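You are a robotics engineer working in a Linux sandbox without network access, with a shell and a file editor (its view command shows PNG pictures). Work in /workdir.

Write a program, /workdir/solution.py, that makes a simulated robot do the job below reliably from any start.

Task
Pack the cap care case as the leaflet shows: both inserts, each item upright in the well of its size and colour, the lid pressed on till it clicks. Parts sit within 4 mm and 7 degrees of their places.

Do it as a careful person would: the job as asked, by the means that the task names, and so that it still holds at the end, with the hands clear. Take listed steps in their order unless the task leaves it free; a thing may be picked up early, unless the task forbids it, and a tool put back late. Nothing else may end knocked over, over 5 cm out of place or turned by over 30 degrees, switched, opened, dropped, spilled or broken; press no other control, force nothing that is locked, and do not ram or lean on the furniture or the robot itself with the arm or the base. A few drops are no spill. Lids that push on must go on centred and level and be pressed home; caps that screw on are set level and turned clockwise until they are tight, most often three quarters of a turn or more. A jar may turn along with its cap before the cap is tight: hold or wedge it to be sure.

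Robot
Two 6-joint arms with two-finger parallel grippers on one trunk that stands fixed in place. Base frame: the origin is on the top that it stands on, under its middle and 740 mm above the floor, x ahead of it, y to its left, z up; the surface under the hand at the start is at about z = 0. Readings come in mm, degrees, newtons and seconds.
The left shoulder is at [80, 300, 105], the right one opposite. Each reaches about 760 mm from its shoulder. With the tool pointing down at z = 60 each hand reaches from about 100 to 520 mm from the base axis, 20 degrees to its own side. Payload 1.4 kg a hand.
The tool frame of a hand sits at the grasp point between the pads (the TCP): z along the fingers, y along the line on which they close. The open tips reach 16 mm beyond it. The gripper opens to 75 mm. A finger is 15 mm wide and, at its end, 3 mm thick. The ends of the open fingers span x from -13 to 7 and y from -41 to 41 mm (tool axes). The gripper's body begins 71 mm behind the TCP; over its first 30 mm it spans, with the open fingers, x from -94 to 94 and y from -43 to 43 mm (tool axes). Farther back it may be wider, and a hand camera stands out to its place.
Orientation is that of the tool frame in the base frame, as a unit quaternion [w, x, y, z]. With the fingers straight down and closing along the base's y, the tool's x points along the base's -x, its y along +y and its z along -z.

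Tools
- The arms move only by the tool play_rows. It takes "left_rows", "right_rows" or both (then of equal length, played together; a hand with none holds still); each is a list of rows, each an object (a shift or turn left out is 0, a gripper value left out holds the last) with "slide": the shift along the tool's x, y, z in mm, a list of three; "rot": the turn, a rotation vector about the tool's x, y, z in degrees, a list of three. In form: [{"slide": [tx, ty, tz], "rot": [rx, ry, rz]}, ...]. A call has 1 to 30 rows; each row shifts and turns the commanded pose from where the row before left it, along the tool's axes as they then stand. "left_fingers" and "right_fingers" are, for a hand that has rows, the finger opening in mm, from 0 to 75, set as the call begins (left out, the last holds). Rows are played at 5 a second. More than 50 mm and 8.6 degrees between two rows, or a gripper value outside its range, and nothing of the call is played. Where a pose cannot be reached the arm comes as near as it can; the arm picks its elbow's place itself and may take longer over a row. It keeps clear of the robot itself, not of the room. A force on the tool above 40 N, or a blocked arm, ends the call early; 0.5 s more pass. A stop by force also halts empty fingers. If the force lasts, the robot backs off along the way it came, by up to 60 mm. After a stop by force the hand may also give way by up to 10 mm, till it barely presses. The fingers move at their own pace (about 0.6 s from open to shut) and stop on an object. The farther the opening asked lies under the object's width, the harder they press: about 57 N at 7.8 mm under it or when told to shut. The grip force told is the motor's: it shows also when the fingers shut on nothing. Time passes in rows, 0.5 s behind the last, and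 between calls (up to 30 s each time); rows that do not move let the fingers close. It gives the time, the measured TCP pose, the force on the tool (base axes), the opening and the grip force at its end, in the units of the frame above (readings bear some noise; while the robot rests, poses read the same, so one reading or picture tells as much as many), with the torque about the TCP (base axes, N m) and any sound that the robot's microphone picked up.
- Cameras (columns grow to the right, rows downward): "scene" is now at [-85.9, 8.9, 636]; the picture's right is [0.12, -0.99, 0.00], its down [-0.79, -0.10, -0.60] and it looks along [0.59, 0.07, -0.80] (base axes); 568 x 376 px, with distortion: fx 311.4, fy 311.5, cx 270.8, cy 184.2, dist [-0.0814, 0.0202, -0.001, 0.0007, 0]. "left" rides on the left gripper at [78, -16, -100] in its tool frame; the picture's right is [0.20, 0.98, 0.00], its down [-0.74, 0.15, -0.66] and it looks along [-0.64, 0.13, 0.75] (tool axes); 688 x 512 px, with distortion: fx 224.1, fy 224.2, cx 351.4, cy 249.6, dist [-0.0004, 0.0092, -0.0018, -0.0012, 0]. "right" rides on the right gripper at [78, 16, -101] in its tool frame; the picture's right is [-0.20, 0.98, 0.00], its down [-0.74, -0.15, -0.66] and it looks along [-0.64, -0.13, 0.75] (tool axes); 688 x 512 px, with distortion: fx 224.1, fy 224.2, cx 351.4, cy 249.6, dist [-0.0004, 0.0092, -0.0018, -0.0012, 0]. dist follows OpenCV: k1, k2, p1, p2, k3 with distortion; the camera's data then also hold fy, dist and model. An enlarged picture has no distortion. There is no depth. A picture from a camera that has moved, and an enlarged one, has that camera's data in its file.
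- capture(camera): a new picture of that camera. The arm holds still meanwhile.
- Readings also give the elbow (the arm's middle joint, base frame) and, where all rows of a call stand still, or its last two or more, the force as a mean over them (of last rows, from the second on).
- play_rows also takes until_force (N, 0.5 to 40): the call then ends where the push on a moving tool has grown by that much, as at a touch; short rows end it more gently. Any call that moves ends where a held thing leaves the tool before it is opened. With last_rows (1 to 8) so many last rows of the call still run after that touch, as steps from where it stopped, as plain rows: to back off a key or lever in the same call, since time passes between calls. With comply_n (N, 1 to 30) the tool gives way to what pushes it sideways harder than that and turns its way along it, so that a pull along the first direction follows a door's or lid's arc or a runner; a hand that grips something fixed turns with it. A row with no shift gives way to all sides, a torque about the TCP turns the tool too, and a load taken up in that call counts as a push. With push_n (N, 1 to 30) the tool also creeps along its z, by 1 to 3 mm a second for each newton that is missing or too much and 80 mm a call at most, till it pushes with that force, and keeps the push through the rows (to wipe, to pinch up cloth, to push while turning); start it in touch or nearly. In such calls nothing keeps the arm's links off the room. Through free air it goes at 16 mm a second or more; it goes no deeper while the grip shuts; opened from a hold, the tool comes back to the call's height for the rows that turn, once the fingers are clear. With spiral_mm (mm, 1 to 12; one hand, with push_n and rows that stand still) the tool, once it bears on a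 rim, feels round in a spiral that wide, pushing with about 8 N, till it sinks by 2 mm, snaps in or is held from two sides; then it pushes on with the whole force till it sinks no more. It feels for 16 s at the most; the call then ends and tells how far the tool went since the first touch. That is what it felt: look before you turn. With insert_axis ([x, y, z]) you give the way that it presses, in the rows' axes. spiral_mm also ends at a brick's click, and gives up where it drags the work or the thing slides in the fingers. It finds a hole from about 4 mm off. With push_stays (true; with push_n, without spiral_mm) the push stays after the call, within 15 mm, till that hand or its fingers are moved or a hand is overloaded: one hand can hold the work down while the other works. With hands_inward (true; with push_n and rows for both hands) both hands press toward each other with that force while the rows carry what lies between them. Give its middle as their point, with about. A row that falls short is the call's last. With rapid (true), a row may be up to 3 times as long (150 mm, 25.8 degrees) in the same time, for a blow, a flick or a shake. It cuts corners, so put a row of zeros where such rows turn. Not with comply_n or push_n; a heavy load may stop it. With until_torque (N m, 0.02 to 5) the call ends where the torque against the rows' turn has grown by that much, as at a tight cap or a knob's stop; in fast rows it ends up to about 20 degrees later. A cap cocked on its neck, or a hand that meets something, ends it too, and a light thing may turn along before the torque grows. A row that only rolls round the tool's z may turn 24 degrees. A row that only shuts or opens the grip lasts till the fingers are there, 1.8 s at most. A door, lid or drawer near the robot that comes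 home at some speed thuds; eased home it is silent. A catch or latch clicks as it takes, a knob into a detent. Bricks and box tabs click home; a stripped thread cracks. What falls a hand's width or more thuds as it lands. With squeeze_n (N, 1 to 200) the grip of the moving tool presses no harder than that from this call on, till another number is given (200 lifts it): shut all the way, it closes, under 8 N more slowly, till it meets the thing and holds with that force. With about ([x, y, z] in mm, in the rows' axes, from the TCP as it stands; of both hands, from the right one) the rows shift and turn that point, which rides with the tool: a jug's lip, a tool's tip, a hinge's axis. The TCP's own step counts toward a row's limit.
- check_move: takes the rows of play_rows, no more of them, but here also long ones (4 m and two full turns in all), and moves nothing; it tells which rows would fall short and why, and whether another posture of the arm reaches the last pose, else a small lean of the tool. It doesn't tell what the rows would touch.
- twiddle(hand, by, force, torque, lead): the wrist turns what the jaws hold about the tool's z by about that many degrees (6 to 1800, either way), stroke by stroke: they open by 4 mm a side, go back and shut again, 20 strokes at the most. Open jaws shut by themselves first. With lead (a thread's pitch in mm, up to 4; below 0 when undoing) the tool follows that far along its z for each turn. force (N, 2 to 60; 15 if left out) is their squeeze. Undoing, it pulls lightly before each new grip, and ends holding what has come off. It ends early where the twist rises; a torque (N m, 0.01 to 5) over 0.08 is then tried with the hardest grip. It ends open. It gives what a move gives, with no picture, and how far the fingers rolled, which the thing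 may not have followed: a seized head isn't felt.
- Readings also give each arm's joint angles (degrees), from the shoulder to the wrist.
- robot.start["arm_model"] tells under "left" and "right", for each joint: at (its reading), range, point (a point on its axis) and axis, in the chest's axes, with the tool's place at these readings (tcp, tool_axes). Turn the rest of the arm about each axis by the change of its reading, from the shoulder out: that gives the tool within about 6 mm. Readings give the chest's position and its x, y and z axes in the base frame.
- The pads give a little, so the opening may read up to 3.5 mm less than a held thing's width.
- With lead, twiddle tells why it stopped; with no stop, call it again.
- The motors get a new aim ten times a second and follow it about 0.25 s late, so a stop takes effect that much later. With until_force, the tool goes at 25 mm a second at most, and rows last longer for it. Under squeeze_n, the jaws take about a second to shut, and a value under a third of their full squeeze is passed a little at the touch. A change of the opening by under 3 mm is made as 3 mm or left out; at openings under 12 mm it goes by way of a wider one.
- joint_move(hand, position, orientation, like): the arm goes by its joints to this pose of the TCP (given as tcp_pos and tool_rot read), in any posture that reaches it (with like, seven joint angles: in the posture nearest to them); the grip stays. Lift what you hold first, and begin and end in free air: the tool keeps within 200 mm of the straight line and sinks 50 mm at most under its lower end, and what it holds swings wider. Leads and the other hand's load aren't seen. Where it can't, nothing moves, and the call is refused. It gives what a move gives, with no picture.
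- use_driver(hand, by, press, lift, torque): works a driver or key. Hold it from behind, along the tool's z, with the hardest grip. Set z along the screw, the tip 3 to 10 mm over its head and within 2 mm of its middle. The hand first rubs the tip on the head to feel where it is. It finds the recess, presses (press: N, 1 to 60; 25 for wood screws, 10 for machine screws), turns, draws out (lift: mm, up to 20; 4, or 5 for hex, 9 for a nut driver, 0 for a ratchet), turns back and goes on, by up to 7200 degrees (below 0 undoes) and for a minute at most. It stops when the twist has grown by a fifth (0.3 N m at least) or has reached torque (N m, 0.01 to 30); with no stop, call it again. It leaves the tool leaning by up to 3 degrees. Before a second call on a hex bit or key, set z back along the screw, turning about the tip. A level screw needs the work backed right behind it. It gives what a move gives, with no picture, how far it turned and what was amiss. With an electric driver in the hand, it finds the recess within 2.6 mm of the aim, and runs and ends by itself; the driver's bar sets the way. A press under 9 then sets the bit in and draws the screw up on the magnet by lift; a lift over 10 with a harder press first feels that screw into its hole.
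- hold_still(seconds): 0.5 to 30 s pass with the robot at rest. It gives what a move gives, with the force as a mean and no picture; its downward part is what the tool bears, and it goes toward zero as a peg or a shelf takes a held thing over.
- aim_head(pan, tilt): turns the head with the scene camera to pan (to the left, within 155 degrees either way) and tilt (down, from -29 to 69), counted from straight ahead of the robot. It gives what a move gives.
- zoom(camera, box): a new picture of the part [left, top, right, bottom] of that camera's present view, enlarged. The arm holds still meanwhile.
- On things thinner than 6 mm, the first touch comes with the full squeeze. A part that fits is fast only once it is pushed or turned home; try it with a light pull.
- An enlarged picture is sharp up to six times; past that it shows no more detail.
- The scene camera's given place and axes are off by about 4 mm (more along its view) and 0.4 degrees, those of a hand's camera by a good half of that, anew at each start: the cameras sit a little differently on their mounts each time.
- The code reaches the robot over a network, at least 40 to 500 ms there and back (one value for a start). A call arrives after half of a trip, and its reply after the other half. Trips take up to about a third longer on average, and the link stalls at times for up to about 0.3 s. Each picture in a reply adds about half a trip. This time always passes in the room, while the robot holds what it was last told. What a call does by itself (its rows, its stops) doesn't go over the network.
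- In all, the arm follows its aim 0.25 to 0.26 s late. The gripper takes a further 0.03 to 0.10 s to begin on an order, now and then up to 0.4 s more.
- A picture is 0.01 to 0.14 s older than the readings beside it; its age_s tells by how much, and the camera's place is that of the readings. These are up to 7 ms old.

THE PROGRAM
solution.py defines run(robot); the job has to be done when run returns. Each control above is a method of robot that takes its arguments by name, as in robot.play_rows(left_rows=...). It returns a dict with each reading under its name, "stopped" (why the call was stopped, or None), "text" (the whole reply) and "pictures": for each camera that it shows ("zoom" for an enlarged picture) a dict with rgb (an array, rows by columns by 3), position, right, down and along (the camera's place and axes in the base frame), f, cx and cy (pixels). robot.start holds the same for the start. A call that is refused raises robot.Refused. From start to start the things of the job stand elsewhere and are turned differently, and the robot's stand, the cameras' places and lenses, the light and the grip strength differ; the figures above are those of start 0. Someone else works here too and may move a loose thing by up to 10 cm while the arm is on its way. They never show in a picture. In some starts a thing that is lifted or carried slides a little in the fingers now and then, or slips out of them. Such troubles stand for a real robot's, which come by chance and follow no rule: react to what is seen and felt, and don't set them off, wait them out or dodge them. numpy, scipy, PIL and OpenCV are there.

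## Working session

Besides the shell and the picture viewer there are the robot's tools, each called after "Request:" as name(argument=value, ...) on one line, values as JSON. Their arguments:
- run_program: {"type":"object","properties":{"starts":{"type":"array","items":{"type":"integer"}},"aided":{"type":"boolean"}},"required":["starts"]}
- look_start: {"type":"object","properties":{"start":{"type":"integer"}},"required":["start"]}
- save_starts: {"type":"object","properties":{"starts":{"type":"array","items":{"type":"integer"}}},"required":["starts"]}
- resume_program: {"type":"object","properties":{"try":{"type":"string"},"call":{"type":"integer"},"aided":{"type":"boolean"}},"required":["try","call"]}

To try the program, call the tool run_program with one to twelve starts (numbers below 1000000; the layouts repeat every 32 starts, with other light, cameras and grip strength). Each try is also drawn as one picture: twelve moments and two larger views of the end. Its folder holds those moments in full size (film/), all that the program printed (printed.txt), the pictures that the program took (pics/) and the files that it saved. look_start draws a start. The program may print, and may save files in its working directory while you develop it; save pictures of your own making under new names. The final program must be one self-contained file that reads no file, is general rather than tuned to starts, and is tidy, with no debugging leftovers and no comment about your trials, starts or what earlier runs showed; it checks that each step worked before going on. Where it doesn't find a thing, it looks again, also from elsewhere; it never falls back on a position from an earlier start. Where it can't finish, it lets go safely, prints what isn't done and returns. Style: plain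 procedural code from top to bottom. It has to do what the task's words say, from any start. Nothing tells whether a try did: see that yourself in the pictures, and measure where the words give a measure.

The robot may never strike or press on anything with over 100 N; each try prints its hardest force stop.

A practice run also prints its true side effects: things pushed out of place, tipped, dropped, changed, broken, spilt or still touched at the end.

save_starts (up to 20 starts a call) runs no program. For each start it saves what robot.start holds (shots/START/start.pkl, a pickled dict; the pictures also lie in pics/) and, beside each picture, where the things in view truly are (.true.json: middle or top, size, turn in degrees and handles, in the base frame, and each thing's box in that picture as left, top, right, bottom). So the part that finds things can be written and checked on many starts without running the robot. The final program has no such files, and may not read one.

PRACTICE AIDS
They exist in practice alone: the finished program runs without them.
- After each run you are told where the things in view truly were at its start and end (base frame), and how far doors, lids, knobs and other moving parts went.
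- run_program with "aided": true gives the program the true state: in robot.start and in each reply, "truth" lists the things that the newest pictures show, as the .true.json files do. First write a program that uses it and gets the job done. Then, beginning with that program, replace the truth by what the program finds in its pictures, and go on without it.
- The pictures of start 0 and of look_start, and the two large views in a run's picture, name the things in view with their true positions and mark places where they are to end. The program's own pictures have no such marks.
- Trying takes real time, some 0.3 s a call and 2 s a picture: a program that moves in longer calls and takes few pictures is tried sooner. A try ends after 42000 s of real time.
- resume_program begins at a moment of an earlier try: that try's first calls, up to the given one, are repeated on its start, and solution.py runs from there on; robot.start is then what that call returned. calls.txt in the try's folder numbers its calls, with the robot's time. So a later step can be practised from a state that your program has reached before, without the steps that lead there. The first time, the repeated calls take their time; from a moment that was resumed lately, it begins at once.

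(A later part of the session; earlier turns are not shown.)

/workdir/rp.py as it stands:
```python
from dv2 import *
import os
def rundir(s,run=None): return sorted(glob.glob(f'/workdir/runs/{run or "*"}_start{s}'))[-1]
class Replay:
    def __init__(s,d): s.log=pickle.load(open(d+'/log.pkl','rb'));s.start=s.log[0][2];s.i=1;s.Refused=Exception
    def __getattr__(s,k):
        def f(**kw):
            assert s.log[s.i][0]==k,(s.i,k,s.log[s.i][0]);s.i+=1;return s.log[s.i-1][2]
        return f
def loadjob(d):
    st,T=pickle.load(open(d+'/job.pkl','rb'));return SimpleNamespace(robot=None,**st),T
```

```bash
cd /workdir; cat src/50_find.py src/55_clear.py src/60_move.py
```

```text
# ---------------------------------------------------------------- finding things


def tones_at(job, view, points, blur=1.4):
    """The tones that a view shows at points of the base frame, and whether they lie in it."""
    places, inside = shown(job, view, points)
    return probe(blurred(view, blur), places), inside


def taken(job, name, points, margin=5):
    """Whether points of the table lie under some other thing."""
    out = np.zeros(len(points), bool)
    for other in set(job.frames) - {name, 'leaflet', 'pen rack'}:
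        shape, local = SHAPES[other], np.abs(carry(inverse(where(job, other)), points))
        out |= (local[:, 0] < shape['a'] + margin) & (local[:, 1] < (shape['b'] or shape['a']) + margin)
    return out


def colour_score(job, view, name, poses, step):
    """How well a view shows a thing's colours at each of these poses, and other colours round its top."""
    shape = SHAPES[name]
    height, a, b, colour = shape['patch']
    spots = shape['spots'][::1 + len(shape['spots']) // 45]
    tones, inside = tones_at(job, view, carry(poses, spots[:, :3]))
    eye = carry(inverse(poses), [camera_of(job, view)[0][:3, 3]])
    facing = inside & ((unit(eye - spots[:, :3]) * spots[:, 3:6]).sum(-1) > 0.3)
    score = (likeness(tones, spots[:, 6:], spots[:, 5] < 0.5) * facing).sum(1) / (facing.sum(1) + 2)
    for grow, sign in ((-1, 0.5), (1.5, -0.7)):
        points = contour(a + grow * step, b and b + grow * step, (a + b) / 5)[0] + height * UP
        tones, inside = tones_at(job, view, carry(poses, points))
        score += sign * (likeness(tones, tone(colour)) * inside).sum(1) / (inside.sum(1) + 2)
    return score


def prospects(job, view, name, rest, centre, radius):
    """The likeliest poses, with their scores, of a thing that rests so: one for each blob of its colour."""
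    shape = SHAPES[name]
    height, a, b, colour = shape['patch']
    size, level = min(a, b or a), (height + rest[2, 3]) * UP
    step = float(np.clip(size / 5, 3, 7))
    grid = table_grid(step, centre, radius)
    tones, inside = tones_at(job, view, grid + level)
    like = likeness(tones, tone(colour)) * inside
    blob = cv2.GaussianBlur(like, (0, 0), 0.45 * size / step) - 0.7 * cv2.GaussianBlur(like, (0, 0), 1.6 * max(a, b) / step)
    cells = grid.reshape(-1, 3)[np.argsort(-blob.ravel())[:min(4000, (blob > 0.05).sum())]]
    solids = view['arms'] + job.walls + solids_of(job, set(job.frames) - {name, 'case lid'})
    cells = cells[~hidden(cells + level, camera_of(job, view)[0][:3, 3], solids, 3) & ~taken(job, name, cells)]
    yaws = np.arange(-12, 13, 4) if name == 'leaflet' else np.arange(0, shape['period'] or 1, np.clip(500 / max(a, b), 6, 20))
    found = []
    while len(cells) and len(found) < (3 if name in BAYS else 10):
        distance = norm(cells - cells[0])
        near = cells[distance < 5.5 * step]
        poses = (standing(near[:, :1], near[:, 1:2], yaws) @ rest).reshape(-1, 4, 4)
        score = colour_score(job, view, name, poses, step)
        found.append((score.max(), poses[np.argmax(score)], view, rest))
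        cells = cells[distance >= max(5.5 * step, size)]
    return found


def find(job, views, name, rests=(np.eye(4),), centre=None, radius=None):
    """The sightings of a thing in some views, best first, as (quality, pose in the base frame, view)."""
    shape, found = SHAPES[name], []
    options = [option for view in views for rest in rests for option in prospects(job, view, name, rest, centre, radius)]
    for score, frame, view, rest in sorted(options, key=lambda option: -option[0])[:8]:
        for turn in (0, 180) if name in BAYS else (0,):
            guess = frame @ standing(0, 0, turn)
            believe(job, name, guess, doubt_of(guess, 2 + shape['extent'] / 25, 4 if shape['extent'] > 60 else 10 * bool(shape['period'])))
            fit = measure(job, view, name)
            if fit:
                camera = camera_of(job, view)[0]
                seen = camera @ fit['seen'] @ inverse(rest)
                sight = seen[:3, 3] - camera[:3, 3]
                x, y, _ = seen[:3, 3] - sight * seen[2, 3] / min(sight[2], -1)
                found.append((fit['quality'] * min(1, 0.4 + fit['share']), standing(x, y, yaw_of(seen)) @ rest, view, score, fit))
            del job.frames[name]
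        if found and max(sight[0] for sight in found) > 0.7:
            break
    return sorted(found, key=lambda sight: -sight[0])


def wood_map(job, views, grid):
    """For points of the table: above zero where the views show wood, below where they show something else."""
    points = grid.reshape(-1, 3)
    score, count = np.zeros(len(points)), np.zeros(len(points))
    for view in views:
        places, bare = bare_points(job, view, points)
        tones = probe(blurred(view, 1.4), places[bare])
        warmth = tones[:, 0] - tones[:, 2]
        score[bare] += np.clip(np.minimum(warmth - 0.39, 0.17 - np.abs(tones[:, 0] - tones[:, 1] - 0.38 * warmth)) / 0.08, -1, 1)
        count[bare] += 1
    return (score / np.maximum(count, 1)).reshape(grid.shape[:-1])


def find_walls(job, views):
    """The walls stand where the table's wood ends, ahead and to either side."""
    job.walls, grid = [], table_grid(5, np.zeros(3), 1000)[200:]
    score, xs, ys = wood_map(job, views, grid), grid[:, 0, 0], grid[0, :, 1]
    score[taken(job, None, grid.reshape(-1, 3), -5).reshape(score.shape)] = 1
    across = score[xs < 600].sum(0)
    right, left = ys[::-1][np.argmax(np.cumsum(across[::-1]))], ys[np.argmax(np.cumsum(across))]
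    back = xs[np.argmax(np.cumsum(score[:, (ys > right) & (ys < left)].sum(1)))]
    job.walls = [box_planes((back, -1500, -50), (1500, 1500, 1000)), box_planes((-500, -1500, -50), (1500, right, 1000)),
                 box_planes((-500, left, -50), (1500, 1500, 1000))]


def label_side(job, views):
    """Above zero if the case's label is on the side taken for its front, below if on the other, zero if not seen."""
    frame, best, verdict = where(job, 'care case'), 2.0, 0.0
    solids = solids_of(job, set(job.frames) - {'care case'})
    xs = np.r_[np.linspace(-48, 48, 25), np.linspace(-140, -70, 12), np.linspace(70, 140, 12)]
    for view, side in itertools.product(views, (1, -1)):
        eye = camera_of(job, view)[0][:3, 3]
        points = carry(frame, [(x, -side * 98.5, z) for z in (6, 9, 12) for x in xs])
        places, inside = shown(job, view, points)
        inside &= ~hidden(points, eye, solids + view['arms'] + solids_of(job, ['care case']), 0)
        light = probe(blurred(view, 0.8), places)[:, 0]
        label = np.abs(np.tile(xs, 3)) < 60
        along, up = unit(places[24] - places[0]), places[2 * len(xs) + 12] - places[12]
        height = 2 * abs(along[0] * up[1] - along[1] * up[0])
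        if min((inside & label).sum(), (inside & ~label).sum()) > 20 and height > best:
            best, verdict = height, side * (np.percentile(light[inside & label], 75) - np.percentile(light[inside & ~label], 75) - 0.4)
    return verdict


def settle(job, name, frame):
    """Believe that a thing rests on the table about where it was seen."""
    believe(job, name, frame, doubt_of(frame, 5, 3))


def observe(job, view, names, least=0.5):
    """Refine what is believed of these things from a view; gives those that it confirmed."""
    confirmed = []
    for name in names:
        fit = measure(job, view, name) if in_sight(job, view, name) else None
        if fit and fit['quality'] > least and fit['share'] > 0.3:
            learn(job, view, name, fit, doubt_of(where(job, name), 2, 2))
            confirmed.append(name)
    return confirmed


def in_sight(job, view, name):
    return name in job.frames and shown(job, view, carry(where(job, name), [SHAPES[name]['middle']]))[1][0]


# ---------------------------------------------------------------- keeping clear

PARK = np.array([0.0, -35, 80, 20, 90, 0])
CRUISE = np.array([0.0, -10, 80, 78, 90, 0])
WIDE_BERTH = 22.0


def other_hand(hand):
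    return 'left' if hand == 'right' else 'right'


def bounded(planes):
    """A solid with the middle and the half sizes of a box round it."""
    centre = np.linalg.lstsq(planes[:, :3], planes[:, 3], rcond=None)[0]
    reach = planes[:, 3] - planes[:, :3] @ centre
    return planes, centre, np.minimum(0.5 * reach @ np.abs(planes[:, :3]), 1.75 * reach.max())


def obstacles(job, hand, without=()):
    """All that a hand has to keep clear of, with the other arm parked."""
    other = other_hand(hand)
    frames = links(other, PARK)
    solids = [moved_planes(frames[link], box) for link, box in LINK_BOXES]
    solids += STAND + job.walls + solids_of(job, set(job.frames) - set(without))
    return [bounded(planes) for planes in solids]


def gaps_of(points, radii, solids, enough=40.0):
    """For each set of balls: the narrowest gap between them and the solids, up to what is enough."""
    flat, sizes = points.reshape(-1, 3), np.broadcast_to(radii, points.shape[:-1]).ravel()
    gaps = np.full(len(flat), enough)
    if len(flat):
        low, high = flat.min(0) - sizes.max() - enough, flat.max(0) + sizes.max() + enough
        for planes, centre, half in solids:
            if (centre + half > low).all() and (centre - half < high).all():
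                near = np.flatnonzero(flat[:, 2] - sizes < centre[2] + half[2] + enough)
                for axis in (1, 0):
                    near = near[np.abs(flat[near, axis] - centre[axis]) - sizes[near] < half[axis] + enough]
                gaps[near] = np.minimum(gaps[near], (planes[:, :3] @ flat[near].T - planes[:, 3:]).max(0) - sizes[near])
    return gaps.reshape(points.shape[:-1]).min(-1)


def clearance(job, hand, joints, balls, solids):
    """The narrowest gap round an arm, and round the balls that ride with its tool, for many sets of joint angles."""
    frames = true_links(job, hand, joints)
    groups = [(frames[-1], balls)] + list(zip(frames, LINK_BALLS))
    points = np.concatenate([carry(frame, group[:, :3]) for frame, group in groups], -2)
    radii = np.concatenate([group[:, 3] for _, group in groups])
    gaps = np.minimum(gaps_of(points, radii, solids), (points[..., 2] - radii).min(-1))
    for link, box in LINK_BOXES[:3]:
        local = carry(inverse(frames[link]) @ frames[-1], balls[:, :3])
        gaps = np.minimum(gaps, gaps_of(local, balls[:, 3], [bounded(box)], 60.0) - 20)
    return gaps


def body_balls(name):
    """A thing's outside as balls in its own axes."""
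    shape = SHAPES[name]
    if name in ITEMS:
        ring = contour(shape['a'], shape['b'], 8)[0]
        points = np.vstack([ring + z * UP for z in np.linspace(0, shape['height'], 7)] + [np.zeros((1, 3))])
        return np.c_[points, np.zeros(len(points))]
    a, b, top = (72, 92, INSERT_TOP) if name in BAYS else (153, 97.5, LID_TOP)
    points = [contour(a, b, 9)[0] + z * UP for z in np.linspace(0, top, 2 + int(top / 30))]
    points.append([(x, y, z) for x in (-a, a) for y in (-b, b) for z in (0, top)])
    points.append([(x, y, 0 if name in BAYS else top - 2) for x in np.arange(12 - a, a, 12) for y in np.arange(12 - b, b, 12)][::1 if name in BAYS else 5])
    points = np.vstack(points)
    return np.c_[points, np.zeros(len(points))]


def loaded_balls(hand, opening, name, grip):
    """The hand and a thing that it holds with the tool posed so in the thing's axes."""
    body = body_balls(name)
    return np.vstack([hand_balls(hand, opening), np.c_[carry(inverse(grip), body[:, :3]), body[:, 3]]])


def workable(hand, joints):
    """Degrees to spare in the joints; none where the wrist would come back over the arm's base."""
    wrist = carry(inverse(links(hand, joints)[0]) @ links(hand, joints)[4], np.zeros((1, 3)))[..., 0, 0]
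    return np.minimum(slack(joints), wrist - 50)


def route(job, hand, start, goal, balls, solids):
    """Joint angles to pass on a free way from start to goal, the goal included; None if none is found."""
    random = np.random.default_rng(len(job.packed))
    ends = np.array([start, goal])
    marks = np.array([[0, 0, 0], [84, 0, -107], [-95, 0, -70], [0, 60, 0]])
    end_gaps, end_places = clearance(job, hand, ends, balls, solids), tool_of(hand, ends)[:, :3, 3]

    def passable(joints, berth):
        away = norm(tool_of(hand, joints)[:, None, :3, 3] - end_places)
        wanted = np.minimum(berth, (np.minimum(end_gaps, 0.8 * end_gaps) - 0.5 + berth / 120 * away).min(1))
        return (clearance(job, hand, joints, balls, solids) >= wanted) & (workable(hand, joints) > min(2, workable(hand, ends).min() - 1))

    for berth, count in ((WIDE_BERTH, 30), (WIDE_BERTH / 2, 120), (WIDE_BERTH / 4, 300)):
        nodes = [ends]
        for end in ends:
            tool = tool_of(hand, end)
            nodes.append(joints_of(hand, pose(np.outer((20, 40, 70, 100), UP)) @ tool))
            nodes.append(joints_of(hand, tool @ pose(np.outer((-25, -50, -90), UP))))
            high = np.r_[end[0], CRUISE[1:5], end[5]]
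            nodes.append(np.linspace(end, high, 5)[1:])
            toward = end + (high - end) * random.uniform(0, 1, (count, 1)) ** 2
            nodes.append(toward + random.normal(size=(count, 6)) * [14, 14, 16, 22, 14, 25] * random.uniform(0.1, 1.2, (count, 1)))
        between = np.linspace(start, goal, count)
        between[:, 1:5] += (CRUISE + random.normal(size=(count, 6)) * 14 - between)[:, 1:5] * random.uniform(0.3, 1.2, (count, 1))
        nodes = np.vstack(nodes + [between])
        nodes = nodes[(np.arange(len(nodes)) < 2) | passable(nodes, berth)]
        places = carry(tool_of(hand, nodes), marks)
        lengths = np.maximum(norm(places[:, None] - places).max(-1), 2.5 * np.abs(nodes[:, None] - nodes).max(-1))
        costs, tried = lengths + 40, set()
        while len(tried) < 5 * count:
            before = dijkstra(costs, indices=0, return_predecessors=True)[1]
            if before[1] < 0:
                break
            way = [1]
            while way[0]:
                way.insert(0, before[way[0]])
            for i, j in zip(way, way[1:]):
                if (i, j) not in tried:
                    tried.add((i, j))
                    line = np.linspace(nodes[i], nodes[j], int(lengths[i, j] / max(berth / 2, 7)) + 3)[1:-1]
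                    if not (passable(line[::4], berth).all() and passable(line, berth).all()):
                        costs[i, j] = costs[j, i] = 0
                        break
            else:
                return nodes[way[1:]]
    return None


# ---------------------------------------------------------------- moving


def take_reply(job, reply):
    job.reply = reply
    for hand in HANDS:
        note_joints(job, hand, tool_read(reply, hand))
        job.openings[hand] = reply[hand + '_opening']


def play(job, hand, aims, **options):
    """Command the tool through these poses; false if the robot stopped on the way or fell short.

    job.aims keeps the commanded axes, in which rows count, and the place that the tool has truly got to.
    """
    if 'fingers' in options:
        options[hand + '_fingers'] = float(np.clip(options.pop('fingers'), 0, 75))
    for first in range(0, len(aims), 30):
        rows, last = [], job.aims[hand]
        for aim in aims[first:first + 30]:
            step = step_of(inverse(last) @ aim).round(1)
            rows.append(dict(slide=step[:3].tolist(), rot=step[3:].tolist()))
            last = last @ nudge(step)
        take_reply(job, job.robot.play_rows(**{hand + '_rows': rows}, **options))
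        miss = step_of(inverse(last) @ tool_read(job.reply, hand))
        job.aims[hand] = last @ nudge(np.r_[miss[:3], miss[3:] * (0.2 if norm(miss[3:]) < 3 else 1)])
        if job.reply['stopped'] or norm(miss[:3]) > 25 or norm(miss[3:]) > 10:
            return False
    return True


def glide(job, hand, tools, pace, **options):
    """Take the tool in straight lines through these true poses, by so many mm a row."""
    aims, read = [job.aims[hand]], tool_of(hand, job.joints[hand])
    for goal in tool_of(hand, joints_for(job, hand, np.reshape(tools, (-1, 4, 4)))):
        step = step_of(inverse(read) @ goal)
        count = int(max(norm(step[:3]) / pace, norm(step[3:]) / 4)) + 1
        aims += list(aims[-1] @ nudge(np.outer(np.arange(1, count + 1) / count, step)))
        read = goal
    return play(job, hand, aims[1:], **options)


def follow(job, hand, waypoints, **options):
    """Go by the joints through these joint angles, slowing down at each."""
    aims, last = [], joints_of(hand, job.aims[hand])
    for joints in waypoints:
        count = len(joint_line(hand, last, joints)) + 2
        shares = np.cumsum(np.r_[0.35, 0.7, np.ones(max(count - 3, 0)), 0.7, 0.25])
        aims += list(tool_of(hand, last + np.outer(shares / shares[-1], joints - last)))
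        last = joints
    return play(job, hand, aims, **options)


def held_balls(job, hand, opening):
    for name in job.frames:
        if job.parents[name] == hand:
            return loaded_balls(hand, opening, name, inverse(where(job, name)) @ true_tool(job, hand)), [name]
    return hand_balls(hand, opening), []


def travel(job, hand, goal, **options):
    """Take an arm along a free way to these joint angles, with the other one parked."""
    other = other_hand(hand)
    if np.abs(job.joints[other] - PARK).max() > 6 and np.abs(goal - PARK).max() > 0 and not travel(job, other, PARK):
        return False
    balls, held = held_balls(job, hand, max(job.openings[hand], options.get('fingers', 0)))
    way = route(job, hand, job.joints[hand], goal, balls, obstacles(job, hand, held))
    return way is not None and follow(job, hand, way, **options)
```

```bash
cd /workdir; cat src/65_plan.py src/70_survey.py
```

```text
# ---------------------------------------------------------------- choosing grips

TILTS = (-40, -30, -15, 0, 8, 16, 24, 31, 38, 44, 50)
LEANS = (0, -8, 8, -16, 16, -24, 24)
GAPE, RELEASE = 15.0, 7.0
NEVER = 1e3


def turns_of(name):
    """The turns that leave a thing alike, as a column."""
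    return standing(0, 0, np.arange(0, 360, SHAPES[name]['period'] or 15))[:, None]


def grips_of(name):
    """Tool poses in a thing's axes, by turn and by kind; each kind's width and cost."""
    shape = SHAPES[name]
    if name in BAYS:
        holds = [(yaw, INSERT_TOP, 0, 12, 0.0) for yaw in (90, 270)] + [(yaw, INSERT_TOP, 0, 32, 0.8) for yaw in (0, 180)]
    elif name == 'case lid':
        holds = [(0, LID_TOP, shift, 20, abs(shift) / 15) for shift in (0, -15, 15)]
    elif shape['b']:
        holds = [(yaw, INSERT_TOP + up, 0, 2 * shape[side], cost + up / 6)
                 for yaw, side, cost in ((90, 'a', 0.0), (0, 'b', 0.8)) for up in (0, 5)]
    elif ITEMS[name][6] == 'bottle':
        holds = [(0, 30, 0, 30, 0.0), (0, 55, 0, 20.6, 1.2)]
    else:
        holds = [(0, max(INSERT_TOP, shape['height'] - 32) + up, 0, 2 * shape['a'], up / 6) for up in (0, 5)]
    poses, widths, costs = [], [], []
    for (yaw, level, shift, width, cost), tilt in itertools.product(holds, TILTS):
        turn = grip_turn(yaw, tilt)
        poses.append(pose([shift, 0, level + 3.5 - (FINGER_POINTS @ turn[2]).min()], turn))
        widths.append(width)
        costs.append(cost + ((tilt - 5) / 35) ** 2)
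    return SimpleNamespace(poses=turns_of(name) @ np.array(poses), widths=np.array(widths), costs=np.array(costs), kinds=range(len(poses)))


def leaning(grips, lean):
    """The tool poses for pinching a handle aslant, which reaches farther; the thing comes square as it is lifted."""
    pivot = pose(grips.poses[..., :3, 3] - 8 * UP)
    axis = np.cross(grips.poses[..., :3, 1], UP)
    tools = pivot @ nudge(np.concatenate([0 * axis, lean * axis], -1)) @ inverse(pivot) @ grips.poses
    return pose(np.outer((grips.widths / 2 + 5) * abs(np.sin(np.radians(lean))), UP)) @ tools


def aloft(job, hand, name, frame, tool, grip, rise):
    """The tool's pose for a held thing to hang that high over a pose; where the wrist can't bend so far, it hangs aslant."""
    shape = SHAPES[name]
    foot = list(itertools.product((-shape['a'], shape['a']), (-shape['b'], shape['b']), [0]))

    def hung(tool):
        held = tool @ inverse(grip)
        dip = held[..., 2, 3] - carry(held, foot)[..., 2].min(-1)
        return pose(frame[:3, 3] - held[..., :3, 3] + (rise + dip)[..., None] * UP) @ tool

    ease = np.clip(1.6 * (joints_for(job, hand, hung(tool))[..., 3:4] - 80), 0, 18)
    axis = unit(np.cross(tool[..., :3, 3] - arm_base(hand), UP))
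    return hung(nudge(np.concatenate([0 * axis, ease * axis], -1)) @ tool)


def backed_off(name, tool, share=1.0):
    """The tool drawn back along its fingers till they are clear of the thing."""
    return tool @ pose(-share * (58 if 'bottle' in name else 40) * UP)


def rise_of(name, frame, solids):
    """How far a thing has to go straight up from this pose to be free of what stands round it."""
    body, rises = body_balls(name), np.array([22.0, 33, 43, 55, 67, 79, 97])
    gaps = gaps_of(carry(pose(np.outer(rises, UP)) @ frame, body[:, :3]), body[:, 3], solids, 11.5)
    return rises[np.argmax(gaps - rises / 200)]


def strain(job, hand, name, tools):
    """The joint angles at tool poses, on the way back from them and above them, and how awkward these are."""
    joints = joints_for(job, hand, np.array([tools, backed_off(name, tools, 0.5), backed_off(name, tools), lifted(tools, 28)]))
    spare = workable(hand, joints)
    costs = (np.maximum(20 - spare[[0, 3]], 0) ** 2).mean(0) / 60 + (joints[0, ..., 5] / 110) ** 2 + ((joints[0, ..., 4] - 90) / 50) ** 2
    return joints, np.where(spare.min(0) > 2, costs, NEVER)


def station(job, hand, name, grips, frame, gape, kinds=True, leans=(0,)):
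    """What it costs to take a thing, or to let it go, at this pose: for each kind of grip, at its best turn and lean."""
    solids = obstacles(job, hand, [name])
    itself = [bounded(moved_planes(frame, planes)) for planes in SHAPES[name]['solids']]
    reaches, held = np.concatenate([leaning(grips, lean) for lean in leans]), np.tile(grips.poses, (len(leans), 1, 1, 1))
    rise, tools = rise_of(name, frame, solids), frame @ reaches
    joints, costs = strain(job, hand, name, tools)
    joints = np.concatenate([joints, [joints_for(job, hand, aloft(job, hand, name, frame, tools, held, rise))]])
    costs += np.repeat(np.square(leans) / 130, len(grips.poses))[:, None]
    costs = np.where(kinds & (np.abs((frame @ held)[..., 2, 1]) < 0.2) & (workable(hand, joints[-1]) > 2), costs, NEVER)
    for width in set(grips.widths):
        for stage in range(5):
            pick = (costs < NEVER) & (grips.widths == width)
            if pick.any():
                balls = hand_balls(hand, width + gape * (stage < 3))
                costs[pick] += NEVER * (clearance(job, hand, joints[stage, pick], balls, solids + itself * (stage < 3)) < 1)
        pick = (costs < NEVER) & (grips.widths == width)
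        if pick.any():
            room = clearance(job, hand, joints_for(job, hand, lifted(tools[pick], 6)), hand_balls(hand, width + gape), solids)
            costs[pick] += np.maximum(9.5 - room, 0) / 3
    best = costs.argmin(0), np.arange(len(grips.widths))
    return SimpleNamespace(hand=hand, frame=frame, rise=rise, costs=costs[best], reaches=reaches[best], grips=held[best], above=joints[-1][best])


def place_of(name):
    """What a thing is to end on, and its pose there."""
    if name in ITEMS:
        return ITEMS[name][0], standing(*ITEMS[name][1:3])
    return 'care case', standing(BAYS[name], 0, 0, CASE_FLOOR) if name in BAYS else standing(0, 0, 0, LID_SEAT)


def best_leg(job, name, grips, pairs, parent):
    """The cheapest way to carry a thing between a pair of stations for which a route is found."""
    options = [(grips.costs[kind] + take.costs[kind] + put.costs[kind] + 2 * job.mishaps.count((name, take.hand, grips.kinds[kind])),
                kind, take, put)
               for take, put in pairs for kind in range(len(grips.costs))]
    for cost, kind, take, put in sorted(options, key=lambda option: option[0])[:4]:
        if cost >= NEVER:
            break
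        hand, grip, width, reach = take.hand, take.grips[kind], grips.widths[kind], take.reaches[kind]
        target = put.frame @ put.grips[kind] @ inverse(grip)
        balls = loaded_balls(hand, width, name, grip)
        if route(job, hand, take.above[kind], put.above[kind], balls, obstacles(job, hand, [name])) is not None:
            return SimpleNamespace(name=name, hand=hand, kind=grips.kinds[kind], grip=grip, reach=reach, width=width, lift=take.rise, rise=put.rise,
                                   parent=parent, target=inverse(where(job, parent)) @ target, cost=cost)
    return None


def stopovers(job, name):
    """Upright poses where a thing may stand for a while, the room round each, and what it then rides on."""
    shape, grid = SHAPES[name], table_grid(5)
    points = grid.reshape(-1, 3) + 8 * UP
    free = cv2.resize(job.bare, grid.shape[1::-1]).ravel() > -0.5
    case = moved_planes(where(job, 'care case'), box_planes((-154, -99, 0), (154, 99, CASE_TOP)))
    for planes in STAND + TURRETS + job.walls + solids_of(job, set(job.frames) - {name}) + [case]:
        free &= (planes[:, :3] @ points.T - planes[:, 3:]).max(0) > 0
    distance = 5 * cv2.distanceTransform(np.uint8(free.reshape(grid.shape[:2])), cv2.DIST_L2, 5) - 3
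    x, y, _ = grid[::4, ::4][distance[::4, ::4] > min(shape['a'], shape['b'] or shape['a'])].T
    frames = standing(x[:, None], y[:, None], np.arange(0, shape['period'] or 1, 15 if name in LARGE else 30)).reshape(-1, 4, 4)
    frames = frames[np.minimum(*[norm(frames[:, :2, 3] - arm_base(hand)[:2]) for hand in HANDS]) < 560]
    outline = np.vstack([contour(shape['a'] * part, shape['b'] * part, 12)[0] for part in ((1, 0.6, 0.2) if name in LARGE else (1,))])
    room = probe(distance, (carry(frames, outline) - grid[0, 0])[..., 1::-1] / 5).min(-1)
    frames, room = frames[room > 8], np.minimum(room[room > 8], 60)
    bays = [standing(x, 0, turn, CASE_FLOOR) for insert, x in BAYS.items() for turn in (0, 180) if name in BAYS and insert not in job.packed]
    frames = np.concatenate([frames, where(job, 'care case') @ np.reshape(bays, (-1, 4, 4))])
    return frames, np.r_[room, [8] * len(bays)], [None] * len(room) + ['care case'] * len(bays)


def hope_of(job, name, grips, ends, frames):
    """A quick guess at the cost of a leg between one of some stations and each of many poses."""
    hope = np.full(len(frames), NEVER)
    for end in ends:
        kinds = np.argsort(end.costs + grips.costs)[:min(10, (end.costs < NEVER).sum())]
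        near = norm(frames[:, :2, 3] - arm_base(end.hand)[:2]) < 600
        if len(kinds) and near.any():
            costs = strain(job, end.hand, name, frames[near, None, None] @ grips.poses[::1 + len(grips.poses) // 12, kinds])[1].min(1)
            hope[near] = np.minimum(hope[near], (costs + end.costs[kinds] + grips.costs[kinds]).min(1))
    return hope


def plan(job, name):
    """The next leg of a thing's way to its place: straight there if it can be, else to where it can be taken anew."""
    usual, (parent, local), holder = grips_of(name), place_of(name), job.parents[name]
    grips, place = usual, where(job, parent) @ local
    puts = [station(job, hand, name, usual, place, RELEASE) for hand in HANDS]
    if holder in HANDS:
        grip = inverse(where(job, name)) @ true_tool(job, holder)
        grips = SimpleNamespace(poses=turns_of(name) @ grip, widths=np.array([job.openings[holder] + 1]), costs=np.zeros(1), kinds=['held'])
        takes = [SimpleNamespace(hand=holder, rise=0, costs=np.zeros(1), reaches=[grip], grips=[grip], above=[job.joints[holder]])]
        pairs = [(takes[0], station(job, holder, name, grips, place, RELEASE))] * ((name, holder, 'held') not in job.mishaps[-1:])
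    else:
        takes = [station(job, hand, name, usual, where(job, name), GAPE, leans=LEANS if name in LARGE else (0,)) for hand in HANDS]
        pairs = zip(takes, puts)
    best = best_leg(job, name, grips, pairs, parent)
    if best and best.cost < 6 or min(min(end.costs.min() for end in ends) for ends in (takes, puts)) >= NEVER:
        return best
    frames, room, parents = stopovers(job, name)
    chosen = np.flatnonzero((np.random.default_rng(0).random(len(frames)) < 2500 / len(frames)) | (room == 8))
    frames, room = frames[chosen], room[chosen]
    hope = hope_of(job, name, grips, takes, frames) + hope_of(job, name, usual, puts, frames) + 20 / room
    least = best.cost - 1 if best else NEVER
    for _ in range(25):
        if not len(hope) or hope.min() >= least:
            break
        index = np.argmin(hope)
        frame = frames[index]
        hope[(norm(frames[:, :3, 3] - frame[:3, 3]) < 45) & (np.abs(wrap(yaw_of(frames) - yaw_of(frame))) < 20)] = NEVER
        onward = 20 / room[index] + min((station(job, put.hand, name, usual, frame, GAPE, put.costs < NEVER).costs + put.costs + usual.costs).min()
                                        for put in puts)
        if onward < least:
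            pairs = [(take, station(job, take.hand, name, grips, frame, RELEASE, take.costs < NEVER)) for take in takes]
            leg = best_leg(job, name, grips, pairs, parents[chosen[index]])
            if leg and leg.cost + onward < least:
                best, least = leg, leg.cost + onward - 1.5
    return best


# ---------------------------------------------------------------- the first look round

PENS = [name for name in ITEMS if ITEMS[name][6] == 'pen']
LARGE = ['care case', 'case lid', 'grey insert', 'green insert', 'leaflet']
SMALL = sorted(ITEMS, key=lambda name: name == 'black fabric pen')
IN_RACK = lifted(np.eye(4), 4.0)
ASIDE = np.array([0.0, 15, 40, 80, 90, 0])
OVERLOOKS = np.array([[0.0, -22, 96, 86, 90, 0], [45, -22, 96, 86, 100, -40]])
SURE = 0.52


def sweep(job, pans):
    """Views of the table from the head: for each pan, a far and a near one."""
    lens, views = job.lenses['scene'], []
    for pan in pans:
        job.robot.aim_head(pan=pan, tilt=58)
        views += [enlarge(job, 'scene', [lens['cx'], lens['cy'] + shift * lens['f']], 620 / lens['f']) for shift in (-0.22, 0.22)]
        if abs(pan) < 30:
            views.append(look_all(job, 'scene'))
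    return views


def spot(job, views, names):
    """Find those of the named things whose place is not known."""
    for name in [name for name in names if name not in job.frames]:
        pens = [where(job, pen)[:3, 3] for pen in PENS if pen in job.frames]
        near = np.mean(pens, 0) if name == 'black fabric pen' and pens else None
        chosen = [view for view in views if ('dist' in view) == (name == 'care case') or view['camera'] in HANDS]
        found = find(job, chosen, name, [IN_RACK if name in PENS else np.eye(4)], near, 130)
        if found and found[0][0] > SURE:
            settle(job, name, found[0][1])
    if 'pen rack' not in job.frames and all(pen in job.frames for pen in PENS):
        places = np.array([where(job, pen)[:2, 3] for pen in PENS])
        along = np.linalg.svd(places - places.mean(0))[2][0]
        settle(job, 'pen rack', standing(*places.mean(0), np.degrees(np.arctan2(along[1], along[0]))))


def survey(job):
    """Park the arms, find everything, and learn how the cameras and the arms are off. Gives what was not found."""
    for hand in HANDS:
        joints = job.joints[hand]
        follow(job, hand, [np.array([joints[0], -10, 72, 80, 90, joints[5]]), np.array([0, -25, 80, 70, 90, 0]), PARK])
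    views = sweep(job, (66, 22, -22, -66))
    spot(job, views, LARGE)
    find_walls(job, views)
    spot(job, views, SMALL)
    for hand, side in HANDS.items():
        if any(name not in job.frames for name in LARGE + SMALL) and travel(job, hand, ASIDE):
            more = sweep(job, (-85 * side, -55 * side, -20 * side))
            spot(job, more, LARGE + SMALL)
            views += more
    for hand in HANDS:
        if np.abs(job.joints[hand] - PARK).max() > 6:
            travel(job, hand, PARK)
    for name in LARGE[:4]:
        if name in job.frames:
            views.append(look(job, 'scene', carry(where(job, name), [SHAPES[name]['middle']])[0], SHAPES[name]['extent']))
    for view in views:
        if 'dist' not in view:
            observe(job, view, SMALL + LARGE[:4] + ['pen rack'])
    find_walls(job, views)
    job.bare = wood_map(job, views, table_grid(10))
    for hand in HANDS:
        for joints in OVERLOOKS:
            if travel(job, hand, joints):
                views.append(look_all(job, hand))
                if observe(job, views[-1], SMALL + LARGE[:4], 0.58):
                    spot(job, views[-1:], LARGE + SMALL)
    if 'care case' in job.frames and label_side(job, views) < 0:
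        turn_round(job, 'care case')
    return [name for name in LARGE[:4] + SMALL if name not in job.frames]
```

```bash
cd /workdir; cat src/80_handle.py src/90_run.py spy.py e16.py h8.py
```

```text
# ---------------------------------------------------------------- picking up and putting down

SQUEEZE = 25.0
SLIP = np.diag([3, 3, 3, 4, 4, 4]) ** 2


def work_fingers(job, hand, opening, **options):
    return play(job, hand, [job.aims[hand]], fingers=opening, **options)


def close_look(job, camera, name):
    shape = SHAPES[name]
    return look(job, camera, carry(where(job, name), [shape['middle']])[0], shape['extent'] + 15)


def grade(fit):
    return fit['support'] * fit['colour'] ** 0.2 if fit else 0.0


def check(job, view, name, *chances):
    """Refine what is believed of a thing, which may have been displaced by one of the chances; false if it isn't seen."""
    best, loose = measure(job, view, name), chances[0]
    for chance in chances:
        if grade(best) < 0.7:
            fit = measure(job, view, name, chance)
            if grade(fit) > grade(best) + 0.03:
                best, loose = fit, chance
    if grade(best) < 0.5:
        return False
    learn(job, view, name, best, loose)
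    return True


def forget(job, name):
    """A thing is not where it was believed to be."""
    job.last_seen[name] = where(job, name)
    del job.frames[name], job.parents[name]


def differs(first, second, shift, turn):
    step = step_of(inverse(first) @ second)
    return norm(step[:3]) > shift or norm(step[3:]) > turn


def grip_on(job, leg):
    return inverse(where(job, leg.name)) @ true_tool(job, leg.hand)


def holds(job, leg):
    """Whether the fingers still have the thing between them."""
    if abs(job.openings[leg.hand] - leg.width) < 6.5:
        return True
    forget(job, leg.name)
    return False


def centre_on(job, hand, name):
    """The fingers hold a thing in their middle: that tells how the hand's camera is seated."""
    slots = np.r_[np.arange(STATES)[SLOTS[hand]][22:], np.arange(STATES)[SLOTS[name]]]
    trials = job.errors[slots] + 0.01 * np.eye(13, 12, -1)
    held = job.mounts[hand] @ nudge(trials[:, :6]) @ job.frames[name] @ nudge(trials[:, 6:])
    offsets = carry(held, [inverse(held[0])[2, 3] * UP])[:, 0, 1]
    slope = np.zeros((1, STATES))
    slope[0, slots] = (offsets[1:] - offsets[0]) / 0.01
    insist(job, slope, -offsets[:1], [0.4])


def take(job, leg):
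    """Pick a thing up; false if that didn't go as planned."""
    hand, name = leg.hand, leg.name
    frame = where(job, name)
    if not travel(job, hand, joints_for(job, hand, backed_off(name, frame @ leg.reach)), fingers=leg.width + GAPE):
        return False
    for share in (0.45, 0):
        if not check(job, close_look(job, hand, name), name, doubt_of(frame, 5, 5)):
            forget(job, name)
            return False
        if differs(frame, where(job, name), 7, 8) or not glide(job, hand, backed_off(name, where(job, name) @ leg.reach, share), 7):
            return False
    work_fingers(job, hand, 0, squeeze_n=200 if name in LARGE else SQUEEZE)
    if not holds(job, leg):
        work_fingers(job, hand, leg.width + GAPE)
        glide(job, hand, backed_off(name, true_tool(job, hand)), 8)
        return False
    frame, tool = where(job, name), true_tool(job, hand)
    loosen(job, name, doubt_of(frame, 1.5, 2, 0.5, 0.7))
    hand_over(job, name, hand)
    if differs(leg.grip, leg.reach, 0.1, 1):
        believe(job, name, tool @ inverse(leg.grip), SLIP, hand)
    glide(job, hand, [lifted(tool, leg.lift - 10), aloft(job, hand, name, frame, tool, grip_on(job, leg), leg.lift)], 6)
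    if not holds(job, leg) or not check(job, close_look(job, hand, name), name, SLIP, 9 * SLIP):
        return False
    centre_on(job, hand, name)
    return not differs(leg.grip, grip_on(job, leg), 5, 6)


def put(job, leg):
    """Carry the held thing to the end of its leg and let it go there; false if that didn't go as planned."""
    hand, name, shape = leg.hand, leg.name, SHAPES[leg.name]
    rim = {'care case': CASE_TOP - leg.target[2, 3], None: 3}.get(leg.parent, INSERT_TOP)

    def target():
        return where(job, leg.parent) @ leg.target

    def tool_for(height):
        return lifted(target(), height) @ grip_on(job, leg)

    def miss():
        return step_of(inverse(target()) @ where(job, name))

    def aim():
        view = look(job, hand, (target()[:3, 3] + where(job, name)[:3, 3]) / 2 + 25 * UP, shape['extent'] + 35)
        return (holds(job, leg) and check(job, view, name, SLIP, 9 * SLIP) and not differs(grip, grip_on(job, leg), 5, 6)
                and (not leg.parent or check(job, view, leg.parent, doubt_of(where(job, leg.parent), 3, 1.5))))

    grip = grip_on(job, leg)
    arrived = travel(job, hand, joints_for(job, hand, aloft(job, hand, name, target(), tool_for(0), grip, leg.rise)))
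    if not (holds(job, leg) and arrived and aim()):
        return False
    glide(job, hand, tool_for(rim + 5), 4)
    for _ in range(4):
        for tolerance in np.linspace(0.8, 1.3, 5) if leg.parent else [4]:
            if not aim():
                return False
            if norm(miss()[:2]) + np.radians(abs(miss()[5])) * shape['b'] / 2 < tolerance and miss()[2] > rim:
                break
            glide(job, hand, [tool_for(rim + 10), tool_for(rim + 5)], 3)
        glide(job, hand, tool_for(rim - 7), 2.5)
        if miss()[2] < rim - 3 or not leg.parent:
            for _ in range(2):
                if miss()[2] > 1.5:
                    glide(job, hand, tool_for(-1.5), 3, until_force=15)
            if miss()[2] < 4:
                break
        glide(job, hand, [tool_for(rim + 15), tool_for(rim + 7)], 3)
    else:
        job.mishaps.append((name, hand, 'held'))
        return False
    hand_over(job, name, leg.parent)
    believe(job, name, target(), doubt_of(target(), *((0.7, 1) if leg.parent else (3, 2))), leg.parent)
    work_fingers(job, hand, leg.width + RELEASE)
    glide(job, hand, backed_off(name, true_tool(job, hand)), 8)
    if not check(job, close_look(job, hand, name), name, SLIP):
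        forget(job, name)
        return False
    return True


# ---------------------------------------------------------------- the job

STEPS = [['balm jar', 'paste jar', 'wax jar'], ['proofer bottle', 'rinse bottle', 'wash bottle'],
         ['stain soap', 'felt brush', 'sweatband tape', 'suede eraser', 'lint refill'], PENS]


def in_place(job, name):
    parent, local = place_of(name)
    if job.parents.get(name) != parent:
        return False
    seen, period = inverse(where(job, parent) @ local) @ where(job, name), SHAPES[name]['period']
    return norm(seen[:3, 3]) < 3 and lean_of(seen) < 5 and (not period or abs(wrap(yaw_of(seen), period)) < 5)


def search(job, name):
    for hand in HANDS:
        if np.abs(job.joints[hand] - PARK).max() > 6:
            travel(job, hand, PARK)
    if name in job.last_seen:
        spot(job, [look(job, 'scene', job.last_seen[name][:3, 3] * [1, 1, 0], 220)], [name])
    if name not in job.frames:
        spot(job, sweep(job, (66, 22, -22, -66)), [name])
    return name in job.frames


def pack(job, name):
    """Bring one thing to its place, whatever happens on the way."""
    for _ in range(10):
        if name not in job.frames and not search(job, name):
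            return False
        if in_place(job, name):
            job.packed.append(name)
            return True
        leg = plan(job, name)
        if leg is None:
            return False
        if not ((job.parents[name] in HANDS or take(job, leg)) and put(job, leg)) and leg.kind != 'held':
            job.mishaps.insert(0, (name, leg.hand, leg.kind))
    return False


def order_of(job):
    inserts = sorted(BAYS, key=lambda name: -(where(job, 'care case') @ place_of(name)[1])[1, 3])
    return inserts + sum(STEPS, [])




import pickle,time,traceback,os,glob
np.set_printoptions(precision=1,suppress=True,linewidth=170)
class Spy:
    """dev only: logs every call"""
    def __init__(s,robot,n=0): s.r=robot;s.n=n;s.start=robot.start;s.Refused=robot.Refused;s.log=[('start',{},robot.start)];s.truth={t['name']:t for t in robot.start.get('truth',[])};s.job=None
    def __getattr__(s,k):
        def f(**kw):
            s.n+=1
            r=getattr(s.r,k)(**kw);s.log.append((k,kw,{a:b for a,b in r.items() if a!='pictures' or KEEP}))
            for t in r.get('truth',[]):
                o=s.truth.get(t['name']);j=s.job
                if o and j and norm(np.subtract(o['centre'],t['centre']))>2.5 and t['name']!=getattr(j,'now',None):
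                    note(j,'MOVED',t['name'],o['centre'],o['yaw'],'->',t['centre'],t['yaw'],'tilt',t['tilt'])
                s.truth[t['name']]=t
            if s.job and r.get('stopped'): note(s.job,'STOP',r['stopped'][:110])
            if s.job:
                for l in r.get('text','').split('\n'):
                    if any(w in l for w in ('sound','would','short','click','thud','left the','heard')) and l!=r.get('stopped'): note(s.job,'TEXT',l[:160])
            return r
        return f
KEEP=False
def tpose(t): return standing(t['centre'][0],t['centre'][1],t['yaw'],t['foot_top_z'][0])
def jobstate(job): return {k:v for k,v in vars(job).items() if k!='robot'}
def snap(job):
    st=jobstate(job);st['reply']={k:v for k,v in st['reply'].items() if k!='pictures'}
    pickle.dump((st,job.robot.truth),open(f'snap{job.robot.n}.pkl','wb'));note(job,'snap')
def begin(robot):
    """fresh job, or the one saved at the call that this run resumes from"""
    if robot.start.get('time_s',1)==0:
        job=new_job(Spy(robot));job.robot.job=job
        return job,False
    d,n=open('/workdir/resume.txt').read().split()
    st,T=pickle.load(open(f'/workdir/runs/{d}/snap{n}.pkl','rb'))
    spy=Spy(robot,int(n));spy.truth.update(T)
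    job=SimpleNamespace(robot=spy,**{**jobstate(new_job(spy)),**st}) if 'pictures' in robot.start and len(robot.start['pictures'])==3 else SimpleNamespace(robot=spy,**{'mishaps':[],'last_seen':{},**st})
    spy.job=job
    return job,True
def finish(job):
    pickle.dump(job.robot.log,open('log.pkl','wb'));pickle.dump((jobstate(job),job.robot.truth),open('job.pkl','wb'))
def note(job,*a):
    with open('notes.txt','a') as f: print(f'[{job.robot.n}]',*a,file=f)
def tru(job,n):
    t=job.robot.truth.get(n);return t and (t['centre'],t['yaw'],t['tilt'])
def tiltof(G): return float(np.degrees(np.arctan2(-G[2,0],-G[2,2])))
_check,_plan,_take,_put,_glide,_pack,_forget,_travel,_centre_on,_measure=check,plan,take,put,glide,pack,forget,travel,centre_on,measure
FITS=[]
def measure(job,view,name,*a):
    f=_measure(job,view,name,*a);FITS.append(f);return f
def check(job,view,name,*a):
    FITS.clear();b=where(job,name);st={k:(v.copy() if hasattr(v,'copy') else v) for k,v in jobstate(job).items()}
    r=_check(job,view,name,*a)
    note(job,'  check' if r else '  CHECK FAILED',view['camera'],name,' '.join(f"{grade(f):.2f}/{f['share']:.1f}" if f else '-' for f in FITS),step_of(inverse(b)@where(job,name)))
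    if not r or max(map(grade,FITS))<.6:
        st.pop('lenses');st.pop('reply')
        pickle.dump((st,{k:v for k,v in view.items() if k not in('tones','smooth')},name,a,job.robot.truth.get(name)),open(f'weak{job.robot.n}_{name[:4]}.pkl','wb'))
    return r
def plan(job,name):
    t=time.process_time();leg=_plan(job,name)
    if leg: note(job,'PLAN',name,leg.hand,leg.kind,f'tilt {tiltof(leg.grip):.0f} lean {norm(step_of(inverse(leg.grip)@leg.reach)[3:]):.0f} w {leg.width:.0f} cost {leg.cost:.1f}',leg.parent,leg.target[:3,3],f'{time.process_time()-t:.0f}s',tru(job,name),where(job,name)[:3,3])
    else: note(job,'NO PLAN',name,tru(job,name),where(job,name)[:3,3])
    return leg
def take(job,leg):
    job.leg=None;r=_take(job,leg);note(job,'take' if r else 'TAKE FAILED',job.openings[leg.hand],tru(job,leg.name),step_of(inverse(leg.grip)@grip_on(job,leg)) if leg.name in job.frames else '');return r
def put(job,leg):
    job.leg=leg;r=_put(job,leg);job.leg=None;note(job,'put' if r else 'PUT FAILED',tru(job,leg.name),where(job,leg.name)[:3,3] if leg.name in job.frames else '');return r
def glide(job,hand,tools,*a,**k):
    leg=getattr(job,'leg',None);m=lambda:step_of(inverse(where(job,leg.parent)@leg.target)@where(job,leg.name))
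    on=leg and job.parents.get(leg.name)==hand
    if on: b=m();want=step_of(inverse(where(job,leg.parent)@leg.target)@np.reshape(tools,(-1,4,4))[-1]@inverse(grip_on(job,leg)))[2]
    r=_glide(job,hand,tools,*a,**k)
    if on: note(job,f'  glide to {want:.0f}',b,'->',m(),job.reply[hand+'_ft_force'])
    else: note(job,'  glide err',step_of(inverse(np.reshape(tools,(-1,4,4))[-1])@true_tool(job,hand)))
    return r
def travel(job,hand,goal,**k):
    r=_travel(job,hand,goal,**k)
    if not r: note(job,'TRAVEL FAILED',hand,goal,job.joints[hand])
    return r
def forget(job,name): note(job,'FORGET',name,tru(job,name));_forget(job,name)
def pack(job,name):
    job.now=name;r=_pack(job,name);job.now=None;note(job,'PACKED' if r else 'NOT PACKED',name,tru(job,name));snap(job);return r
def run(robot):
    job,res=begin(robot)
    try:
        if not res: print('missing',survey(job));snap(job)
        bad=[n for n in order_of(job) if n not in job.packed and not (place_of(n)[0] in job.packed+['care case'] and not any(p in HANDS for p in job.parents.values()) and pack(job,n))]
        print('not packed',bad,'mishaps',job.mishaps,job.robot.n)
    finally: finish(job)
from rp import *
ORDER=[n for n in ITEMS if n!='lint refill' and n not in PENS]+['lint refill']+PENS+['case lid']
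def tiltof(G): return float(np.degrees(np.arctan2(-G[2,0],-G[2,2])))
def sim(s,verbose=False):
    job,T=loadjob(rundir(s,'01[567]'));out=[];t0=time.time();job.mishaps=[]
    if -job.walls[0][3,3]<600: job.walls[0][3,3]=-740
    for n in sorted(BAYS,key=lambda n:-(where(job,'care case')@place_of(n)[1])[1,3])+ORDER:
        for hop in range(4):
            t=time.time();leg=plan(job,n);p,l=place_of(n)
            if leg is None:
                g=grips_of(n)
                ok=[[int((station(job,h,n,g,f,gp,leans=ls).costs<NEVER).sum()) for h in HANDS] for f,gp,ls in ((where(job,n),GAPE,LEANS if n in LARGE else (0,)),(where(job,p)@l,RELEASE,(0,)))]
                out.append(f'FAIL {n} {ok} at {where(job,n)[:2,3].round()} {yaw_of(where(job,n)):.0f}');believe(job,n,where(job,p)@l,np.eye(6),p);break
            lean=norm(step_of(inverse(leg.grip)@leg.reach)[3:])
            done=leg.parent==p and norm(leg.target[:3,3]-l[:3,3])<1 and (n not in BAYS or abs(yaw_of(leg.target))<1)
            if verbose: print(n,leg.hand,'tilt',round(tiltof(leg.grip)),'lean',round(lean),'w',leg.width,'cost',round(leg.cost,1),leg.parent,leg.lift,leg.rise,round(time.time()-t,1))
            elif not done or leg.cost>5 or lean>1: out.append(f'{n[:5]}:{"" if done else "R" if leg.parent is None else "B"}{leg.hand[0]} t{tiltof(leg.grip):.0f}{f" L{lean:.0f}" if lean>1 else ""} c{leg.cost:.1f}')
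            believe(job,n,where(job,leg.parent)@leg.target,np.eye(6),leg.parent)
            if done: break
        job.packed.append(n)
    print(s,s%32,f'{time.time()-t0:.0f}s',' | '.join(out),flush=True)
if __name__=='__main__':
    for s in sys.argv[1:]: sim(int(s),len(sys.argv)==2)
```

```bash
cd /workdir; cat rp.py mp.py; ls runs | tail -12; ls runs/029*; du -sh runs; df -h . | tail -1
```

```text
from dv2 import *
import os
def rundir(s,run=None): return sorted(glob.glob(f'/workdir/runs/{run or "*"}_start{s}'))[-1]
class Replay:
    def __init__(s,d): s.log=pickle.load(open(d+'/log.pkl','rb'));s.start=s.log[0][2];s.i=1;s.Refused=Exception
    def __getattr__(s,k):
        def f(**kw):
            assert s.log[s.i][0]==k,(s.i,k,s.log[s.i][0]);s.i+=1;return s.log[s.i-1][2]
        return f
def loadjob(d):
    st,T=pickle.load(open(d+'/job.pkl','rb'));return SimpleNamespace(robot=None,**st),T
from rp import *
def draw(job,k=0.42,extra=(),title=''):
    W,H=int(1650*k),int(800*k);im=np.full((H,W,3),235,np.uint8)
    P=lambda p:np.int32(np.round(np.c_[(780-p[:,1])*k,(760-p[:,0])*k]))
    g=table_grid(10).reshape(-1,3)
    for p in P(g[(job.bare<-0.5).ravel()]): cv2.circle(im,tuple(map(int,p)),1,(200,200,200),-1)
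    for n in job.frames:
        sh=SHAPES[n];a,b=sh['a'],sh['b']
        pts=contour(a,0,3)[0] if b==0 else np.array([[a,b,0],[-a,b,0],[-a,-b,0],[a,-b,0]],float)
        if n=='leaflet': pts=np.array([[-23.5,-110,0],[125,-110,0],[125,310,0],[-23.5,310,0]],float)
        col=COLOURS[ITEMS[n][5]] if n in ITEMS else COLOURS[sh['patch'][3]] if sh['patch'] else (150,100,50)
        f=where(job,n)
        cv2.polylines(im,[P(carry(f,pts))],True,(0,0,0),1)
        if n not in('case lid','leaflet'): cv2.fillPoly(im,[P(carry(f,pts))],col)
        if n in LARGE[:4]: cv2.polylines(im,[P(carry(f,[[0,0,0],[0,-b,0]]))],False,(255,0,0),1)
    for h in HANDS: cv2.circle(im,tuple(map(int,P(arm_base(h)[None])[0])),int(40*k),(0,0,0),-1)
    for pts in extra: cv2.polylines(im,[P(pts)],True,(255,0,255),1)
    cv2.polylines(im,[P(np.array([[0,job.walls[1][1,3],0],[-job.walls[0][3,3],job.walls[1][1,3],0],[-job.walls[0][3,3],800,0]]))],False,(0,0,0),2)
    cv2.putText(im,title,(5,H-8),0,.6,(0,0,0),1)
    return im
if __name__=='__main__':
    cv2.imwrite('pics/m.png',tiles([draw(loadjob(rundir(int(s),'01[567]'))[0],title=f'{s} ({int(s)%32})') for s in sys.argv[1:]],2)[...,::-1])
021_start32
022_start32
023_start32
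024_start32
025_start32
026_start32
027_start32
028_start32
029_start32
029_start33
029_start36
029_start39
runs/029_start32:
calls.txt
film
film.png
job.pkl
log.pkl
notes.txt
pics
printed.txt
snap33.pkl
snap62.pkl
solution.py
weak44_care.pkl
weak46_care.pkl
weak48_care.pkl
weak50_care.pkl
weak52_care.pkl
weak54_care.pkl
weak56_care.pkl
weak58_care.pkl
weak60_care.pkl
weak62_care.pkl

runs/029_start33:
calls.txt
film
film.png
job.pkl
log.pkl
notes.txt
pics
printed.txt
snap103.pkl
snap33.pkl
snap75.pkl
solution.py
weak101_care.pkl
weak103_care.pkl
weak87_care.pkl
weak89_care.pkl
weak91_care.pkl
weak93_care.pkl
weak95_care.pkl
weak97_care.pkl
weak99_care.pkl

runs/029_start36:
calls.txt
film
film.png
job.pkl
log.pkl
notes.txt
pics
printed.txt
snap33.pkl
snap62.pkl
solution.py
weak44_care.pkl
weak46_care.pkl
weak48_care.pkl
weak50_care.pkl
weak52_care.pkl
weak54_care.pkl
weak56_care.pkl
weak58_care.pkl
weak60_care.pkl
weak62_care.pkl

runs/029_start39:
calls.txt
film
film.png
job.pkl
log.pkl
notes.txt
pics
printed.txt
snap33.pkl
snap62.pkl
solution.py
weak44_care.pkl
weak46_care.pkl
weak48_care.pkl
weak50_care.pkl
weak52_care.pkl
weak54_care.pkl
weak56_care.pkl
weak58_care.pkl
weak60_care.pkl
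weak62_care.pkl
2.1G	runs
/dev/vda        252G  4.1G   78G   5% /
```

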